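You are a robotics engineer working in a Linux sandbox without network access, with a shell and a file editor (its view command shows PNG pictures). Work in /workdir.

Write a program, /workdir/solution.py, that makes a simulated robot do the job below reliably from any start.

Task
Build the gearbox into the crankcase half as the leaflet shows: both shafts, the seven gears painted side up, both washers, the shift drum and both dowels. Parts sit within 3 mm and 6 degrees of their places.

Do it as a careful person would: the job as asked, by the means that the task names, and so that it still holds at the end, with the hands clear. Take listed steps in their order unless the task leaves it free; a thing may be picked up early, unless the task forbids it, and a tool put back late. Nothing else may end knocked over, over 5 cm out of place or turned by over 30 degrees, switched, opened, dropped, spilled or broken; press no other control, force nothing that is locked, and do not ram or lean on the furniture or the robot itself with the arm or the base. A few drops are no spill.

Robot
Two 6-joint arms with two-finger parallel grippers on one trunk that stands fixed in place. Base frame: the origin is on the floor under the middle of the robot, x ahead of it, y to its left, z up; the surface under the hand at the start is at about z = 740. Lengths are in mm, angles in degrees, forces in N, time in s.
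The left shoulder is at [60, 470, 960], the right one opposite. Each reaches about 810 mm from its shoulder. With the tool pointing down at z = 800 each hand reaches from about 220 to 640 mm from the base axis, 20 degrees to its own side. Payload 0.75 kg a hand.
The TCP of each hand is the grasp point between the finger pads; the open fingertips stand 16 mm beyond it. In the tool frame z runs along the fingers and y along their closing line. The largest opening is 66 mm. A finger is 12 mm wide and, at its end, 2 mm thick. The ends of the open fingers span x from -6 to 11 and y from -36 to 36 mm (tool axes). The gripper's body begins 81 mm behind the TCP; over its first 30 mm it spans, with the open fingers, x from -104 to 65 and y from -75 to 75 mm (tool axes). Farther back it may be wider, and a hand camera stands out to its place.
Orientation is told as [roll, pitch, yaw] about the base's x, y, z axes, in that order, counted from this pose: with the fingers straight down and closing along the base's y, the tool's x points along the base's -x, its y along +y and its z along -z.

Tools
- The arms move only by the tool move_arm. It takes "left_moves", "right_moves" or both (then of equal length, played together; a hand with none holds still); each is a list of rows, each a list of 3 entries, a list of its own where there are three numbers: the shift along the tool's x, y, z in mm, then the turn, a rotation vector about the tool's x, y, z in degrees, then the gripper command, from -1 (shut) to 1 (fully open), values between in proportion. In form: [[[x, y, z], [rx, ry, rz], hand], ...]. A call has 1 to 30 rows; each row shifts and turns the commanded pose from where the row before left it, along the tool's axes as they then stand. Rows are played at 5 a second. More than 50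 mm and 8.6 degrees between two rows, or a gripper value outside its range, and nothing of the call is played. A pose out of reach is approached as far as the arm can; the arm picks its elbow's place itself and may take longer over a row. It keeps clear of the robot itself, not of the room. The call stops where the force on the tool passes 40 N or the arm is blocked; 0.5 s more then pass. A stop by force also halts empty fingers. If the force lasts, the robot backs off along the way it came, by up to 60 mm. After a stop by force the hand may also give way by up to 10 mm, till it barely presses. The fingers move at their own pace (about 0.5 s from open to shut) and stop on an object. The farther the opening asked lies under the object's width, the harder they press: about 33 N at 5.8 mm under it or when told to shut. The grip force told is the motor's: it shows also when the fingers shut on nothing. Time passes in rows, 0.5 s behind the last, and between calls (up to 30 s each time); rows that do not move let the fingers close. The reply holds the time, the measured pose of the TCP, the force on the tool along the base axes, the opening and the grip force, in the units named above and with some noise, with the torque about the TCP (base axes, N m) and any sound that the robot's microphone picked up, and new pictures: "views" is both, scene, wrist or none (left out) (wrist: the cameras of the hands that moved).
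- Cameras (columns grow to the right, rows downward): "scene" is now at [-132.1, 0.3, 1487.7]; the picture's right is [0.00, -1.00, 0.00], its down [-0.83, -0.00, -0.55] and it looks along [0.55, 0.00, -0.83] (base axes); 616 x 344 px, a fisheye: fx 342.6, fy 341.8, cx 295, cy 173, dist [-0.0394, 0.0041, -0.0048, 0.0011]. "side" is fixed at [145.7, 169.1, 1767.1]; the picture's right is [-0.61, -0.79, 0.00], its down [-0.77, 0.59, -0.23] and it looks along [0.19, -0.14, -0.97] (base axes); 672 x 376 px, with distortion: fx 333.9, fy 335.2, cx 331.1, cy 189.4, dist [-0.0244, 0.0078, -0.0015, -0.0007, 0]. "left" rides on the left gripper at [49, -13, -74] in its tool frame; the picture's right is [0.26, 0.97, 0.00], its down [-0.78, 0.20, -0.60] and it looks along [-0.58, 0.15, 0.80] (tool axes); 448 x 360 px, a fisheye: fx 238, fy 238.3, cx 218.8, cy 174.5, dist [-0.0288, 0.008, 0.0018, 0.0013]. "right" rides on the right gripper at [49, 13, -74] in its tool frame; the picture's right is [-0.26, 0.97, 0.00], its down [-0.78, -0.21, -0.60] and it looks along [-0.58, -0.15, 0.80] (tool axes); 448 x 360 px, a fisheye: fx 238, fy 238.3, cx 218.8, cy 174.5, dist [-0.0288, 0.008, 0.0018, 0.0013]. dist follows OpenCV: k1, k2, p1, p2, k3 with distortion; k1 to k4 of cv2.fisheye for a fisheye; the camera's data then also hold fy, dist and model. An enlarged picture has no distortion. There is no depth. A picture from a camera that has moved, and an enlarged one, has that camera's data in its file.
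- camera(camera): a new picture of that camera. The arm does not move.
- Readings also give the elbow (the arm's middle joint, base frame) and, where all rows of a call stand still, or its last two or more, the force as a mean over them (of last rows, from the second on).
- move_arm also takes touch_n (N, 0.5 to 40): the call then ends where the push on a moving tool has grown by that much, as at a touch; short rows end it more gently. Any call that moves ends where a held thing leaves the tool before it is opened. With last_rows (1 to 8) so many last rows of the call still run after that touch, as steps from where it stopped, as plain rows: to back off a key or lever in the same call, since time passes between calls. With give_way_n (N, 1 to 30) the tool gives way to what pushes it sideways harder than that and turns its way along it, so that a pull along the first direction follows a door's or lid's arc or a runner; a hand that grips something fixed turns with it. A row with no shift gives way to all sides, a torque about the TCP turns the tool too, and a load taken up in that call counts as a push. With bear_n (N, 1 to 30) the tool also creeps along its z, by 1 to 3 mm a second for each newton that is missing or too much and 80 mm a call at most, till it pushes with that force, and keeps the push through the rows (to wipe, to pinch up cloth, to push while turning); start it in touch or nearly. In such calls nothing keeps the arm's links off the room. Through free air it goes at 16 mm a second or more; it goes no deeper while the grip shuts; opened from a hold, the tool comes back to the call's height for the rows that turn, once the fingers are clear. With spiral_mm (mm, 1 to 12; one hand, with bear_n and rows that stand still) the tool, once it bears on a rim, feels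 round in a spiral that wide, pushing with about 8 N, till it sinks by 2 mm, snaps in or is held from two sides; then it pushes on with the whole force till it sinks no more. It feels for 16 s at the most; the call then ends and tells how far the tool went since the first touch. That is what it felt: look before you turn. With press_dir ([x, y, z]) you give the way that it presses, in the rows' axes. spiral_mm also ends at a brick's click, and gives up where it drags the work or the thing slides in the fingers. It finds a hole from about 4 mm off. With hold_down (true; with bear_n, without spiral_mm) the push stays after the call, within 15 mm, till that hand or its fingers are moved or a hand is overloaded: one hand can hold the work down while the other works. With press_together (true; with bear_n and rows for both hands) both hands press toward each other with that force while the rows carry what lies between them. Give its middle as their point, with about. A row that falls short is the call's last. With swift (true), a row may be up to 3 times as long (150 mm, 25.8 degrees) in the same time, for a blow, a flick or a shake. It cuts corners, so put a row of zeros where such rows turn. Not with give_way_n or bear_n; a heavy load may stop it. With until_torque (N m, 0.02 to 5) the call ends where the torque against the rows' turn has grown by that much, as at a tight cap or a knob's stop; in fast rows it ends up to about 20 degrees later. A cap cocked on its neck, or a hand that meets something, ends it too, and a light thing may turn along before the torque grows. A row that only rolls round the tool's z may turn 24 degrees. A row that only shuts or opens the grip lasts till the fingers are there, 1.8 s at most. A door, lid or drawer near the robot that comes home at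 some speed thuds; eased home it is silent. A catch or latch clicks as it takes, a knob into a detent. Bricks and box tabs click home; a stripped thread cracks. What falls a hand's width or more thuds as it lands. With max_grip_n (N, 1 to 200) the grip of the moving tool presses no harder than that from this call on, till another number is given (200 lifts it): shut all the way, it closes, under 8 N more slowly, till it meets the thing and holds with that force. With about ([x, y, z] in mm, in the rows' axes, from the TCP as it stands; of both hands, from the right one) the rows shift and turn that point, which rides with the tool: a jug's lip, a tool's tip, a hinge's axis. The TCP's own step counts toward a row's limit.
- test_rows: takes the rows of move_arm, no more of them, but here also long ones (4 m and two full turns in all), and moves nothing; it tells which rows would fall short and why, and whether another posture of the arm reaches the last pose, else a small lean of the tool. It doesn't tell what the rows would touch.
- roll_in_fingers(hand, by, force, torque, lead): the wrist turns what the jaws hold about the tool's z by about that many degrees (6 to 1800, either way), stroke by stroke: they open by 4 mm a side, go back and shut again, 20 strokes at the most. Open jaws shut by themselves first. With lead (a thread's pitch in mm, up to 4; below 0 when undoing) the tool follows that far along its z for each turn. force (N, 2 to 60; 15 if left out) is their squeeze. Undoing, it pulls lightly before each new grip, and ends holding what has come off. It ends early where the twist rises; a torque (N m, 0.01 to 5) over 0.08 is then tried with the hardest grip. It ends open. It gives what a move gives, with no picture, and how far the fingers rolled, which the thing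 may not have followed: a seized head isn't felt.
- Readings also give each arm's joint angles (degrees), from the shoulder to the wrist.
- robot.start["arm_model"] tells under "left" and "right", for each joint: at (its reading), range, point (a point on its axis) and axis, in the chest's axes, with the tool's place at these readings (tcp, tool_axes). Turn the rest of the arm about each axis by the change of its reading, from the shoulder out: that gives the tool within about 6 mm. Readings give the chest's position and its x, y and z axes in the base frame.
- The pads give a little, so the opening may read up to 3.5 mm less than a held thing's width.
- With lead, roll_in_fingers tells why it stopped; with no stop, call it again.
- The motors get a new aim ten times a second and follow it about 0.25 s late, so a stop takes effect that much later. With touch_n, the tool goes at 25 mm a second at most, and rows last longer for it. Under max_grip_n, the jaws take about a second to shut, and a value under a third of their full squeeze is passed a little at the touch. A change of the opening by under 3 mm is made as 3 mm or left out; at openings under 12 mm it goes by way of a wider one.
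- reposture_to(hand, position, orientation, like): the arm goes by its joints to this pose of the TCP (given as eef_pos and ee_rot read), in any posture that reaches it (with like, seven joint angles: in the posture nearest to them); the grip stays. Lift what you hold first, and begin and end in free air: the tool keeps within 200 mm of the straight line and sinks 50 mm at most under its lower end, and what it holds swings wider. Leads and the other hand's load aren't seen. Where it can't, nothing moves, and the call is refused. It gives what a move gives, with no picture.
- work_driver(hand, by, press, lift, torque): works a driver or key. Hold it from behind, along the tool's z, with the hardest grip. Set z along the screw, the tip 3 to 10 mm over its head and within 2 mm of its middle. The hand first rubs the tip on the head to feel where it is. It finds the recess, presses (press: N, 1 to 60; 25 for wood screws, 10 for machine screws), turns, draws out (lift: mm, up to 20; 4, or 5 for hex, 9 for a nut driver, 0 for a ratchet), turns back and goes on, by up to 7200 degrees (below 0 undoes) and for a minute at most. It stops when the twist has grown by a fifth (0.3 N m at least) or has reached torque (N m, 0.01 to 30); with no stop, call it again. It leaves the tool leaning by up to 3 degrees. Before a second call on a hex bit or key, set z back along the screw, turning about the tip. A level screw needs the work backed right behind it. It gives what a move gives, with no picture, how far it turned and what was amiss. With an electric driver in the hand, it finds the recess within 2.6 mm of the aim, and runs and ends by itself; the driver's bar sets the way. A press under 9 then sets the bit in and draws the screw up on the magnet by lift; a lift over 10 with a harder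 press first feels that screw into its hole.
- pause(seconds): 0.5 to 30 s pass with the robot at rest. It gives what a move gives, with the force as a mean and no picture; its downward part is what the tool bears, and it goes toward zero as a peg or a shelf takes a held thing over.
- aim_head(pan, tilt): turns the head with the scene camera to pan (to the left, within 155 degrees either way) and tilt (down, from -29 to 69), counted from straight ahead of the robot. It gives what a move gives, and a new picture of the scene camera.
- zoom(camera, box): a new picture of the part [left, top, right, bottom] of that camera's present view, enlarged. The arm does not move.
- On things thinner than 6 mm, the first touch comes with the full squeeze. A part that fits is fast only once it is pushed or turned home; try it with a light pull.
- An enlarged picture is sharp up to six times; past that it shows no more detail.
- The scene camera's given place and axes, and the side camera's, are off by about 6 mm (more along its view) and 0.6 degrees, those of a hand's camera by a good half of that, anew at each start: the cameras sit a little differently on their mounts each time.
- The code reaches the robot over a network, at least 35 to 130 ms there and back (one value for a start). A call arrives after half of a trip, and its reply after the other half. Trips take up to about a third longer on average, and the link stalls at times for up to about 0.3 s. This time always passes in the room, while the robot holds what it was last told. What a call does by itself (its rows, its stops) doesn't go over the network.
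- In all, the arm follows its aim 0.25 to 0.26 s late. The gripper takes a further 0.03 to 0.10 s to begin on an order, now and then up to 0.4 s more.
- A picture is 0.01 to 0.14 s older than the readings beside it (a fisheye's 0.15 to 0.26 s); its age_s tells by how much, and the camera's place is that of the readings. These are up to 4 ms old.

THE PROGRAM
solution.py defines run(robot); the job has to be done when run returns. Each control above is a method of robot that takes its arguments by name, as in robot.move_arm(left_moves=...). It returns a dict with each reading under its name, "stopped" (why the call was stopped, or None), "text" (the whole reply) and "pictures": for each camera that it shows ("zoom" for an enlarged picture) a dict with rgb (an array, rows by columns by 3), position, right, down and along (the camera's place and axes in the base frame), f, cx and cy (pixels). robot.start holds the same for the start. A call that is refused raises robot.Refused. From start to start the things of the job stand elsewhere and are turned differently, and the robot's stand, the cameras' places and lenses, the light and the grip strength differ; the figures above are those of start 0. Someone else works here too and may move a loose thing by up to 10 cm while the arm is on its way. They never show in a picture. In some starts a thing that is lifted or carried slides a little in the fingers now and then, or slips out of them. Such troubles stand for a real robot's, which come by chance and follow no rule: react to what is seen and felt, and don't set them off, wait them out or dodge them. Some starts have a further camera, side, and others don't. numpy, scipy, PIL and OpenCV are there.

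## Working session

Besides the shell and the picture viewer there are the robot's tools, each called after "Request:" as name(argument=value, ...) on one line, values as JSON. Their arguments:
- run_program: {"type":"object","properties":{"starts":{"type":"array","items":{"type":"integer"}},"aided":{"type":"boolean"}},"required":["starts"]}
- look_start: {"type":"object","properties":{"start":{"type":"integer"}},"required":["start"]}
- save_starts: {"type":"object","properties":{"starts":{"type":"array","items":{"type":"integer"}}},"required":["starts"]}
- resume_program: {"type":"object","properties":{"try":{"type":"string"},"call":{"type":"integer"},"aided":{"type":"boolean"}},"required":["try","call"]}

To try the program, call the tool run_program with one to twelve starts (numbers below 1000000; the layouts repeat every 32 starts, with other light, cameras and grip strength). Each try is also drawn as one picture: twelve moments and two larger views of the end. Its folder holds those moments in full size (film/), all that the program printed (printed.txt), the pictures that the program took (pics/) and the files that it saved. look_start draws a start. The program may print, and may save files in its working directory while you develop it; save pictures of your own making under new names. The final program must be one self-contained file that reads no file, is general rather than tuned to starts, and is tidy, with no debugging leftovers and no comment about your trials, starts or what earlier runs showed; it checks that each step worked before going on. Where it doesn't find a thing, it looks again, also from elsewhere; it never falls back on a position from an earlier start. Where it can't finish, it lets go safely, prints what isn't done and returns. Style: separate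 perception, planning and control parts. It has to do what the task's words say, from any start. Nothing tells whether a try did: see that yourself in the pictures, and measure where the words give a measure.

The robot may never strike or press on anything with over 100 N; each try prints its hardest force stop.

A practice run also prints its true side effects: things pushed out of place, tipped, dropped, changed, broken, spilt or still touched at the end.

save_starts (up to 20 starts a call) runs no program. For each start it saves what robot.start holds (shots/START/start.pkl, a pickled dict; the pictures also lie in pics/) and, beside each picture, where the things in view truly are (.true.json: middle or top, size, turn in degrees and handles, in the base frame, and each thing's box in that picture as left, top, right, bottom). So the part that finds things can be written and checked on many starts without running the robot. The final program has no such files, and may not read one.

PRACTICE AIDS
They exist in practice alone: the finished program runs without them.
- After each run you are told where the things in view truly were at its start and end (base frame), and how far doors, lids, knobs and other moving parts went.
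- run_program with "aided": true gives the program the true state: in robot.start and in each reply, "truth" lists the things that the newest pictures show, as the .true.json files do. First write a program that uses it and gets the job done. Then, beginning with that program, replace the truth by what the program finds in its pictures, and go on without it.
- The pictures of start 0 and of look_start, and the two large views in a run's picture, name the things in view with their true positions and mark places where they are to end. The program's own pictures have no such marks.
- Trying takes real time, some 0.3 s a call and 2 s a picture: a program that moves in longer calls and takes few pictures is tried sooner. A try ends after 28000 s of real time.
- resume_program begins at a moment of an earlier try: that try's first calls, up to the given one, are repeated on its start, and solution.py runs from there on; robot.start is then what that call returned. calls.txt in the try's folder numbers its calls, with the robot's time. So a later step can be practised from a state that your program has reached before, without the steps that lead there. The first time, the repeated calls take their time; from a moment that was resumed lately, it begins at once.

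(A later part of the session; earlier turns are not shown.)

```bash
cd /workdir && wc -l src/*.py && ls dev && cat dev/mk.sh && cat dev/base.py && cat dev/rec.py
```

```text
    18 src/00_head.py
   151 src/10_geometry.py
    88 src/20_models.py
   282 src/22_parts.py
    97 src/24_bench.py
   332 src/30_perception.py
    77 src/32_partfit.py
   208 src/34_finder.py
   331 src/40_planning.py
   213 src/50_control.py
   458 src/60_job.py
  2255 total
ba.py
base.py
boot.pkl
exp1.py
exp10.py
exp2.py
exp3.py
exp4.py
exp5.py
exp5b.py
exp6.py
exp7.py
exp8.py
exp9.py
f1.py
f2.py
f3.py
f4.py
f5.py
f6.py
f7.py
f8.py
fd.py
fits.py
g1.py
g2.py
h1.py
h10.py
h11.py
h12.py
h13.py
h2.py
h3.py
h4.py
h5.py
h6.py
h7.py
h8.py
h9.py
held.pkl
j1.py
j10.py
j2.py
j3.py
j4.py
j5.py
j6.py
j7.py
j8.py
j9.py
kin.py
layouts.py
leaf.pkl
leaf.py
map.py
mk.sh
mont.py
mt.py
off.py
p1.py
p2.py
p3.py
p4.py
p5.py
p6.py
p7.py
p8.py
p9.py
pics.py
q1.py
rec.py
replay.py
rows.py
s1.py
s2.py
slips.py
st.py
st2.py
st3.py
st4.py
steps.pkl
sub.py
t.sh
t1.py
t10.py
t11.py
t12.py
t13.py
t14.py
t2.py
t3.py
t4.py
t5.py
t6.py
t7.py
t8.py
t9.py
truths.py
vis0.py
xbase.py
#!/bin/bash
cd /workdir; cat src/*.py dev/rec.py "$@" > solution.py; python3 -m py_compile solution.py && python3 -m pyflakes solution.py 2>/dev/null | head
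def show(part, view, pose, **k):
    k = {a: (b.p, b.R) if isinstance(b, Pose) else b for a, b in k.items()}
    REC.note('fit', part.name, view.pose.p, view.pose.R, pose.p, pose.R, k, view.project(visible_edges(part.shape, view, pose).points))
def true_poses(job, truth):
    T = {t['name']: np.array(t['centre']) for t in truth}
    O = T['main shaft'] * [1,1,0] + [-85.0, 188.8, 0]
    left = list(truth)
    for part in job.parts:
        key = {'gear': part.name.replace(' gear', ' marked gear'), 'washer': 'thrust washer', 'dowel': 'case dowel'}.get(part.name.split()[-1], part.name)
        c = [t for t in left if t['name'] == key]
        if not c: trace('no truth', part.name); continue
        t = max(c, key=lambda t: t['centre'][1]); left.remove(t)
        part.pose = Pose([*(np.array(t['centre']) - O)[:2], t['foot_top_z'][0]])
    return O
_follow = Arm.follow
def follow(s, postures, *a, **k):
    try: _follow(s, postures, *a, **k)
    finally: trace('    move', len(postures), s.tool.p, 'miss', s.model.tool(postures[-1]).p - s.tool.p, 'F', s.force, 'lead', s.command - s.q, 'w', s.width)
Arm.follow = follow
# ---- development only: records all calls, so that a try can be replayed offline ----
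import pickle as _pickle, time as _time, traceback as _tb
np.set_printoptions(linewidth=200, suppress=True, precision=2)
_TRACE = open('trace.txt', 'w')
def _strip(r):
    r = dict(r)
    r['pictures'] = {n: {k: v for k, v in p.items() if k != 'rgb'} for n, p in r.get('pictures', {}).items()}
    return r
class Recorder:
    def __init__(s, robot):
        s._r = robot; s.start = robot.start; s.Refused = robot.Refused
        s.log = [('start', {}, _strip(robot.start))]; s.notes = []; s.truth = {}; s.t0 = _time.time()
        s._truth(robot.start)
    def _truth(s, r):
        if r.get('truth'): s.truth = r['truth']
    def __getattr__(s, name):
        def call(**k):
            try: r = getattr(s._r, name)(**k)
            except s.Refused as e:
                s.log.append((name, k, {'refused': str(e)})); trace('REFUSED', name, e); raise
            s.log.append((name, k, _strip(r))); s._truth(r)
            if r.get('stopped'): trace('STOPPED', r['stopped'])
            return r
        return call
    def note(s, *a): s.notes.append((len(s.log) - 1,) + a)
    def save(s): _pickle.dump((s.log, s.notes), open('log.pkl', 'wb'))
REC = None
def trace(*a):
    print(f'{len(REC.log)-1:4d}', *a, file=_TRACE); _TRACE.flush()
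def run(robot):
    global REC
    REC = Recorder(robot)
    try: main(REC)
    except Exception: print(_tb.format_exc()[-1500:]); trace(_tb.format_exc())
    finally: REC.save(); print('calls', len(REC.log), 'real', round(_time.time() - REC.t0), 'cpu', round(_time.process_time()))
```

```bash
cd /workdir && cat src/60_job.py
```

```text
# ======================================================================================
# The job: looking round the workplace, and fitting the parts
# ======================================================================================

class Workplace:
    """The arms, the bench and the parts. It moves the arms about and keeps track of the parts."""

    def __init__(self, robot):
        self.robot = robot
        self.arms = {hand: Arm(robot, hand) for hand in SIDES}
        self.parts = gearbox()
        self.working = None
        self.snags = np.zeros((0, 3))
        self.bench = self.scene = self.scene_balance = None

    def relief(self, *without):
        """The bench with all parts but these, and with the places where the fingers have met something."""
        return self.bench.with_parts([part for part in self.parts if part not in without]).with_points(self.snags)

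    def missing(self):
        return [part for part in self.parts if part.pose is None]

    def set_up(self):
        """Finds the crankcase, the leaflet and the parts, and learns where the arms truly are."""
        for arm in self.arms.values():
            arm.anchor()
            arm.follow([PARKED])
        base = self.find_bench()
        for arm in self.arms.values():
            arm.model = ArmModel(arm.hand, base, arm.stated_mount)
        unseen = self.scan_scene(self.mat_places(), False)
        for arm in self.arms.values():
            self.calibrate(arm)
        self.comb(unseen, 6, False)
        self.comb(self.mat_places(), 10, True)

    def find_bench(self):
        """Places the scene camera and the fixed things. Returns the base frame in the bench frame."""
        for pan, tilt in ((0, 52), (8, 46), (-8, 58)):
            picture = self.robot.aim_head(pan=pan, tilt=tilt)["pictures"]["scene"]
            base = find_case(View(picture, stated_pose(picture))).pose.inverse()
            self.scene = View(picture, base @ stated_pose(picture))
            zoomed = self.robot.zoom(camera="scene", box=box_round(self.scene, CASE_EDGES.points, 60))
            close = View(zoomed["pictures"]["zoom"], self.scene.pose)
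            fit = locate_camera([close], stiffness(10, 10, 15, 0.7, 0.7, 0.7))
            trace("case", fit.matched, fit.expected, base.inverse().p)
            if fit.share > 0.5:
                self.scene.pose = close.pose = fit.pose
                self.scene_balance = white_balance(close)
                self.bench = Relief.of_bench(base)
                self.scene.blockers = [self.bench]
                leaflet = find_leaflet(self.scene)
                trace("leaflet", leaflet.share, leaflet.pose.p, leaflet.pose.R[:, 0])
                self.bench.add_leaflet(leaflet.pose)
                return base
        raise Trouble("the crankcase is not to be seen")

    def calibrate(self, arm):
        self.use(arm)
        for _ in range(12):
            self.travel(arm, survey_posture(arm.model, self.relief(), arm.q))
            view = self.look(arm)
            if len(arm.model.sightings) >= 7:
                arm.balance = arm.balance * white_balance(view)
                return
        raise Trouble(f"the {arm.hand} hand's camera does not find the crankcase")

    def use(self, arm):
        """Parks the arm that has been working, unless it is this one."""
        if self.working not in (None, arm):
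            self.travel(self.working, PARKED)
        if arm and arm is not self.working:
            arm.anchor()
        self.working = arm

    def travel(self, arm, q, part=None, held=None):
        points = gripper_points(arm.width)[::3]
        if part:
            points = np.vstack([points, held.apply(part.shape.hull)])
        postures = route(arm.model, self.relief(part), arm.q, q, points, bool(part))
        if postures is None:
            raise Trouble("there is no free way")
        arm.follow(postures, pace=15 if part else 45, still=2)

    def look(self, arm, part=None):
        """A picture from the hand's camera. Where the crankcase shows in it, the arm learns from it."""
        view = arm.picture()
        view.blockers = [Fingers(arm.tool, arm.width), *self.parts]
        doubt = arm.model.doubt(arm.q)
        loose = stiffness(20, 20, 20, 5, 5, 5)
        if np.sqrt(np.diag(doubt)[3:]).max() > 0.4:
            fit = search_camera(view, loose)
        else:
            fit = locate_camera([view], np.linalg.inv(doubt))
            guess, view.pose = view.pose, fit.pose
            fit = locate_camera([view], loose, (2, 1.5))
            view.pose = guess
        trace("look", arm.hand, fit.matched, fit.expected, view.pose.change_to(fit.pose))
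        if fit.matched > 50 and fit.share > 0.5:
            arm.model.learn(arm.q, fit)
        view.pose = arm.model.camera(arm.q)
        view.blockers = [Fingers(arm.tool, arm.width), self.bench, *(p for p in self.parts if p is not part)]
        return view

    def close_up(self, arm, view, points):
        points = points[view.framed(points)]
        if len(points) == 0:
            return view
        close = arm.picture(box_round(view, points, 40))
        close.blockers = view.blockers
        return close

    def mat_places(self):
        """Places all over the mat, at the height of a small part."""
        places = grid(np.arange(*MAT[:2], 10), np.arange(*MAT[2:], 10), [0])
        places[:, 2] = self.bench.height(places) + 12
        return places[places[:, 2] < RACK_Z + 14]

    def identify(self, views, wanted, tumbled):
        """Gives the missing parts the poses in which these views show them."""
        for shape in (MAIN_SHAFT, COUNTERSHAFT, *GEARS.values(), DRUM, WASHER, DOWEL):
            parts = [part for part in self.missing() if part.shape is shape]
            if parts:
                poses = identify(views, self.bench, self.parts, shape, wanted, tumbled)[:len(parts)]
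                for part, pose in zip(parts, poses):
                    part.pose = pose
                    trace("found", part.name, pose.p, pose.axis)

    def low_places(self, places):
        return self.bench.height(places, -2) < RACK_Z + 2

    def scan_scene(self, places, tumbled):
        """Looks for the missing parts with the scene camera. Returns the places that it cannot see."""
        self.use(None)
        views = []
        for corner in grid([-213, -10], [-360, -141, 79], [MAT_Z]):
            box = box_round(self.scene, corner + grid([0, 205], [0, 219], [0, 50]), 40)
            picture = self.robot.zoom(camera="scene", box=box)["pictures"]["zoom"]
            views.append(View(picture, self.scene.pose, self.scene_balance, [self.bench, *self.parts]))
        self.identify(views, self.low_places, tumbled)
        return places[~np.any([view.sees(places - UP * 10) for view in views], 0)]

    def comb(self, places, looks, tumbled, wanted=None):
        """Looks at these places with the hands' cameras, till no part is missing."""
        for seed in range(looks):
            if not self.missing() or len(places) == 0:
                return
            near = norm(places[:, None, :2] - places[:, :2], axis=2) < 85
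            near = near[near.sum(1).argmax()]
            target = places[near].mean(0)
            options = [(*lookout(arm.model, self.relief(), target, 250, seed), arm) for arm in self.arms.values()]
            _, q, arm = min(options, key=lambda option: option[0] + (option[2] is not self.working))
            trace("comb", target, len(places), near.sum(), _, arm.hand)
            if q is None:
                places = places[~near]
                continue
            self.use(arm)
            self.travel(arm, q)
            close = self.close_up(arm, self.look(arm), target + circle(12) * 105)
            self.identify([close], wanted or self.low_places, tumbled)
            places = places[~close.sees(places)]

    def find_again(self, part):
        """Looks for a part that is not where it was: near there first, and then everywhere."""
        last_seen = CASE_MIDDLE if part.last_seen is None else part.last_seen

        def nearby(places):
            return (norm(places[:, :2] - last_seen[:2], axis=1) < 125) & (self.bench.height(places, -2) < RIM_Z + 1)

        places = grid(np.arange(*MAT[:2], 10), np.arange(*MAT[2:], 10), [0])
        places[:, 2] = self.bench.height(places) + 12
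        self.comb(places[nearby(places)], 4, True, nearby)
        if part.pose is None:
            self.comb(self.scan_scene(self.mat_places(), True), 6, True)
        self.comb(self.mat_places(), 3, True)
        if part.pose is None:
            raise Hopeless("it is nowhere to be seen")

    def measure(self, arm, part):
        """Measures a loose part from close by. Tells whether it is there."""
        view = self.look(arm, part)
        first = measure_resting([view], part.shape, part.pose, 12)
        close = self.close_up(arm, view, first.pose.apply(part.shape.hull))
        fit = measure_resting([close], part.shape, first.pose, 1.5)
        trace("measure", part.name, first.matched, first.expected, fit.matched, fit.expected, round(likeness(close, part.shape, fit.pose), 2), fit.pose.p, fit.pose.axis, "moved", fit.pose.p - part.pose.p)
        show(part, close, fit.pose)
        there = merit(close, part.shape, fit) > 0.36
        if there:
            part.pose = fit.pose
        return there

    def measure_held(self, arm, part, held):
        """The pose in the tool's frame of the part that the arm holds; None if it cannot be made out."""
        shape, part.pose = part.shape, arm.tool @ held
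        view = self.look(arm, part)
        tool, guess = arm.tool, arm.tool @ held
        sunk = [guess.raised(-depth) for depth in ((0, 16, 32) if shape.length > 50 else (0,))]
        starts = [start for pose in sunk for start in slid_poses(view, shape, tool, pose, 9, range(-36, 37, 12))]
        rough = measure_held(view, shape, tool, guess, starts).pose
        close = self.close_up(arm, view, np.vstack([guess.apply(shape.hull), rough.apply(shape.hull)]))
        starts = [start for pose in (guess, rough) for start in slid_poses(close, shape, tool, pose, 2.5)]
        fit = measure_held(close, shape, tool, guess, starts)
        if fit.share < 0.7:
            slid = [guess.shifted(tool.R @ shift) for shift in grid([-5, 0, 5], [0], [-5, 0, 5])]
            slid += [guess.raised(-depth) for depth in range(10, 41, 5) if shape.length > 50]
            starts = [start for pose in slid for start in slid_poses(close, shape, tool, pose, 2.5, range(-24, 25, 12))]
            fit = measure_held(close, shape, tool, guess, [fit.pose, *starts])
        if fit.share > 0.5:
            off_middle = tool.local(fit.pose.along(fit.pose.local(tool.apply(PINCH))[2]))[1]
            arm.model.fingers = arm.model.fingers.shifted([0, 0.6 * off_middle, 0])
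        now = arm.tool.inverse() @ fit.pose
        trace("held", part.name, fit.matched, fit.expected, "shift", now.p - held.p, "turn", turn_vector(swing(held.axis, now.axis)), "w", arm.width)
        show(part, close, fit.pose, tool=tool, guess=guess, width=arm.width, balance=arm.balance)
        return now if fit.share > 0.25 else None

    def measure_seated(self, arm, part, seat):
        """Measures a part that was left in this seat. Tells whether it is there."""
        view = self.look(arm, part)
        close = self.close_up(arm, view, seat.pose.apply(part.shape.hull))
        fit = measure_seated([close], part.shape, seat)
        trace("seated", part.name, fit.matched, fit.expected, round(likeness(close, part.shape, fit.pose), 2), fit.pose.p - seat.pose.p, fit.pose.axis)
        show(part, close, fit.pose)
        part.pose = fit.pose
        return fit.share > 0.25


class Fitter:
    """Takes the parts up and fits them, one after the other."""
    CARRIES, TROUBLES = 12, 6  # the most for one part

    def __init__(self, workplace):
        self.place = workplace
        self.parts = workplace.parts
        self.models = [arm.model for arm in workplace.arms.values()]

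    def plan_for(self, part, seat, *without):
        return plan_carry(self.models, self.place.relief(part, *without), part.shape, part.pose, seat)

    def plan(self, part):
        """The next carry towards fitting this part, and what it moves: the part, or one that is in the way.

        Of two like parts, the handier one is taken."""
        loose = [p for p in self.parts if p.pose is not None and not p.fitted]
        plans = [(self.plan_for(twin, part.seat), twin) for twin in loose if twin.shape is part.shape]
        carry, twin = min(plans, key=lambda plan: cost_of(plan[0]))
        part.pose, twin.pose = twin.pose, part.pose
        if carry is None or carry.take.cost + carry.take.grasp.cost > 2.5:
            near = sorted(loose, key=lambda other: norm((other.middle - part.middle)[:2]) - other.shape.length / 2)
            for other in [p for p in near if p is not part and norm(p.middle - part.middle) < 130][:3]:
                gain = min(cost_of(carry), 99) - cost_of(self.plan_for(part, part.seat, other))
                clearing = gain > 2 and plan_clearing(self.models, self.place.relief(other), other, part.middle, gain - 1)
                if clearing:
                    trace("plan clearing", other.name, round(gain, 1), round(clearing.cost, 1), clearing.seat.pose.p)
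                    return other, clearing
        if carry is None and len(self.place.snags):
            self.place.snags = self.place.snags[:0]
            return self.plan(part)
        if carry is None:
            raise Hopeless("there is no way to take it")
        trace("plan", part.name, carry.take.model.hand, round(carry.take.cost, 1), round(carry.leave.cost, 1), "lean", round(angle_between(carry.take.tool.axis, -UP)), round(angle_between(carry.leave.tool.axis, -UP)), carry.take.grasp.grip.height, carry.take.grasp.roll, "" if carry.seat is part.seat else ("via", carry.seat.pose.p))
        return part, carry

    def approach(self, arm, part, stance):
        """Brings the open hand over the part and measures it there. Returns the stance that suits it then."""
        arm.opening = OPEN
        for _ in range(3):
            over = stance.tool.raised(height_over_pinch(part.pose, stance.grasp) + HOVER)
            self.place.travel(arm, arm.model.joints(over))
            if not self.place.measure(arm, part):
                raise Lost("it is not where it was seen")
            planned = stance.tool
            stance = pick_stance(arm.model, self.place.relief(part), part.pose, stance.grasp, planned)
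            if stance is None:
                raise Trouble("it cannot be taken as planned")
            if norm(planned.change_to(stance.tool)[3:]) < 15:
                break
        return stance

    def take(self, arm, part, stance):
        """Grips the part and draws it out of what it stands in. Returns the grasp that came of it."""
        stance = self.approach(arm, part, stance)
        aim, grasp, top = stance.tool, stance.grasp, height_over_pinch(part.pose, stance.grasp)
        arm.opening = stance.opening
        arm.settle(aim.raised(top + 16), PINCH, 1.8, 6)
        if top > 12:
            arm.go_straight(aim.raised(10))
        arm.settle(aim.raised(6), PINCH, 0.9, 4)
        if grasp.grip.ledge is not None:
            left = arm.slide(aim.raised(-4), PINCH, 2.5, 6.5, 0.9) - 4
            arm.ease()
        else:
            left = arm.slide(aim, PINCH, 4, 6, 0.9)
        trace("at part", round(left, 1), arm.miss(aim, PINCH), arm.force)
        if left > 4:
            tips = gripper_points(stance.opening)
            self.place.snags = np.vstack([self.place.snags, arm.tool.apply(tips[tips[:, 2] > FINGERTIP - 1])])
            raise Lost("the fingers met something on their way down")
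        arm.grip(0)
        trace("gripped", arm.width, arm.miss(aim, PINCH), arm.force)
        if not -4 < arm.width - grasp.grip.width < 1.5:
            arm.grip(stance.opening)
            raise Lost("the fingers did not close on it")
        arm.held_width, arm.payload = arm.width, part.shape.weight
        self.place.snags = self.place.snags[:0]
        height = grasp.held.local(PINCH)[2]
        middle, axis = arm.tool.local(part.pose.along(height)), unit(part.pose.axis @ arm.tool.R * [1, 0, 1])
        held = Pose(middle * [1, 0, 1] - axis * height, swing(grasp.held.axis, axis) @ grasp.held.R)
        sunk = self.place.bench.height(part.pose.p) - part.pose.p[2]
        if sunk > 5:
            arm.slide(arm.tool.raised(sunk + 1), held.p, 6, 22, 1.5, 0.5)
        return Grasp(part.shape, grasp.grip, held)

    def bring(self, arm, part, grasp, stance, seat):
        """Carries the part over the seat and measures how it sits in the fingers.

        Returns the stance that suits that."""
        relief = self.place.relief(part)
        if seat.carrier:
            top = seat.carrier.pose.along(seat.carrier.shape.length)
            seat = Seat(Pose((*top[:2], seat.pose.p[2])), seat.mouth, seat.carrier)
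        for attempt in range(3):
            hover = 22 + 8 * (part.shape.length > 50) + 12 * (attempt == 2)
            over = stance.tool.raised(seat.mouth - (stance.tool @ grasp.held).p[2] + hover)
            self.place.travel(arm, arm.model.joints(over), part, grasp.held)
            held = self.place.measure_held(arm, part, grasp.held)
            if held is None:
                continue
            grasp.held = held
            planned, stance = stance.tool, seat_stance(arm.model, relief, seat, grasp, stance.tool)
            if stance is None:
                raise Misheld("it sits badly in the fingers")
            trace("replanned", round(stance.cost, 1), planned.change_to(stance.tool))
            if norm(planned.change_to(stance.tool)[3:]) < 8 or attempt == 2:
                return stance
        raise Misheld("it cannot be made out in the fingers")

    def insert(self, arm, stance, seat):
        """Lowers the part into its seat."""
        aim, foot = stance.tool, stance.grasp.held.p
        depth = seat.mouth - aim.apply(foot)[2]
        arm.settle(aim.raised(depth + 11), foot, 2.0, 5)
        if seat.depth == 0:
            arm.settle(aim.raised(5), foot, 3, 3)
            arm.slide(aim.raised(-2), foot, 2.5, 7, 0.9, 1.5)
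        else:
            arm.slide(aim.raised(depth + 3), foot, 3, 8, 1.5)
            arm.settle(aim.raised(depth + 3), foot, 1.0 if seat.carrier else 0.7, 3, 3)
            trace("over mouth", arm.miss(aim.raised(depth), foot))
            inside = aim.raised(max(0, depth - 6))
            left = arm.slide(inside, foot, 3, 7, 1.5, 0.4)
            trace("entered", round(left, 1), arm.miss(aim, foot), arm.force)
            if left > 2.5:
                arm.feel_in(3, 6)
                if arm.miss(inside, foot)[2] < -2.5:
                    raise Trouble("it does not find its way in")
            left = arm.slide(aim, foot, 12 if seat.carrier else 4, 11, 2 if seat.carrier else 1, 0.7)
            trace("down", round(left, 1), arm.miss(aim, foot), arm.force)
            if left > max(3.5, depth - 8):
                raise Trouble("it does not go in")
        if arm.force[2] + arm.payload > 7:
            arm.ease()

    def let_go(self, arm, part, stance, seat):
        """Opens the hand, draws it off, and looks whether the part has stayed in its seat."""
        arm.grip(stance.opening)
        part.pose = seat.pose
        top = max(seat.mouth, seat.pose.apply(part.shape.hull)[:, 2].max())
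        arm.rise(top - arm.tool.apply(PINCH)[2] + 25)
        arm.grip(OPEN)
        if seat is not part.seat:
            return
        if not self.place.measure_seated(arm, part, seat):
            raise Lost("it is not in its seat")
        part.fitted = part.pose.p[2] < seat.pose.p[2] + 3

    def deliver(self, arm, part, grasp, stance, seat):
        """Leaves the part that the arm holds in a seat."""
        for tries_left in (2, 1, 0):
            try:
                stance = self.bring(arm, part, grasp, stance, seat)
                self.insert(arm, stance, seat)
                break
            except Trouble as trouble:
                trace("TROUBLE holding", trouble)
                if arm.held_width is not None:
                    arm.rise(15)
                if arm.held_width is None or not tries_left or isinstance(trouble, Misheld):
                    raise
        self.let_go(arm, part, stance, seat)

    def set_aside(self, arm, part, grasp):
        """Puts the part that the arm holds down in a free place, to be taken anew."""
        relief = self.place.relief(part)
        for lying in (False, True)[:1 + part.shape.slender]:
            options = [(seat_stance(arm.model, relief, seat, grasp), seat) for seat in spare_seats(relief, part.shape, lying)]
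            stance, seat = min(options, key=lambda option: cost_of(option[0]), default=(None, None))
            if stance:
                self.place.travel(arm, arm.model.joints(stance.tool.raised(seat.depth + 22)), part, grasp.held)
                self.insert(arm, stance, seat)
                self.let_go(arm, part, stance, seat)
                return

    def carry(self, part, plan):
        """Carries out a plan. If it goes wrong, the hand is taken away empty, and a lost part is looked for."""
        arm = self.place.arms[plan.take.model.hand]
        try:
            self.place.use(arm)
            grasp = self.take(arm, part, plan.take)
            try:
                self.deliver(arm, part, grasp, plan.leave, plan.seat)
            finally:
                if arm.held_width is not None:
                    self.set_aside(arm, part, grasp)
        except Trouble as trouble:
            if isinstance(trouble, (Lost, Halted)) or arm.held_width is not None:
                part.last_seen, part.pose = arm.tool.apply(PINCH), None
            self.withdraw(arm)
            raise

    def withdraw(self, arm):
        """Takes the hand up and away after a step that failed."""
        if arm.opening == 0:
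            arm.grip(min(OPEN, arm.width + 8))
        arm.rise(max(20, TRAVEL_Z + FINGERTIP - arm.tool.p[2]))
        arm.grip(OPEN)

    def install(self, part):
        """Tries till the part is seen in its seat. Tells whether it is."""
        troubles = 0
        for _ in range(self.CARRIES):
            try:
                for lost in self.place.missing():
                    if lost is part or lost.last_seen is not None:
                        self.place.find_again(lost)
                if not part.fitted:
                    self.carry(*self.plan(part))
            except Trouble as trouble:
                print(f"{part.name}: {trouble}")
                trace("TROUBLE", part.name, trouble)
                troubles += self.TROUBLES if isinstance(trouble, Hopeless) else 1
            if part.fitted or troubles >= self.TROUBLES:
                break
        return part.fitted


def main(robot):
    workplace = Workplace(robot)
    try:
        workplace.set_up()
        fitter = Fitter(workplace)
        for part in workplace.parts:
            if not fitter.install(part):
                break
        workplace.use(None)
    except Trouble as trouble:
        print(f"Stopped: {trouble}")
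    undone = [part.name for part in workplace.parts if not part.fitted]
    print("Not fitted: " + ", ".join(undone) if undone else "The gearbox is built.")
```

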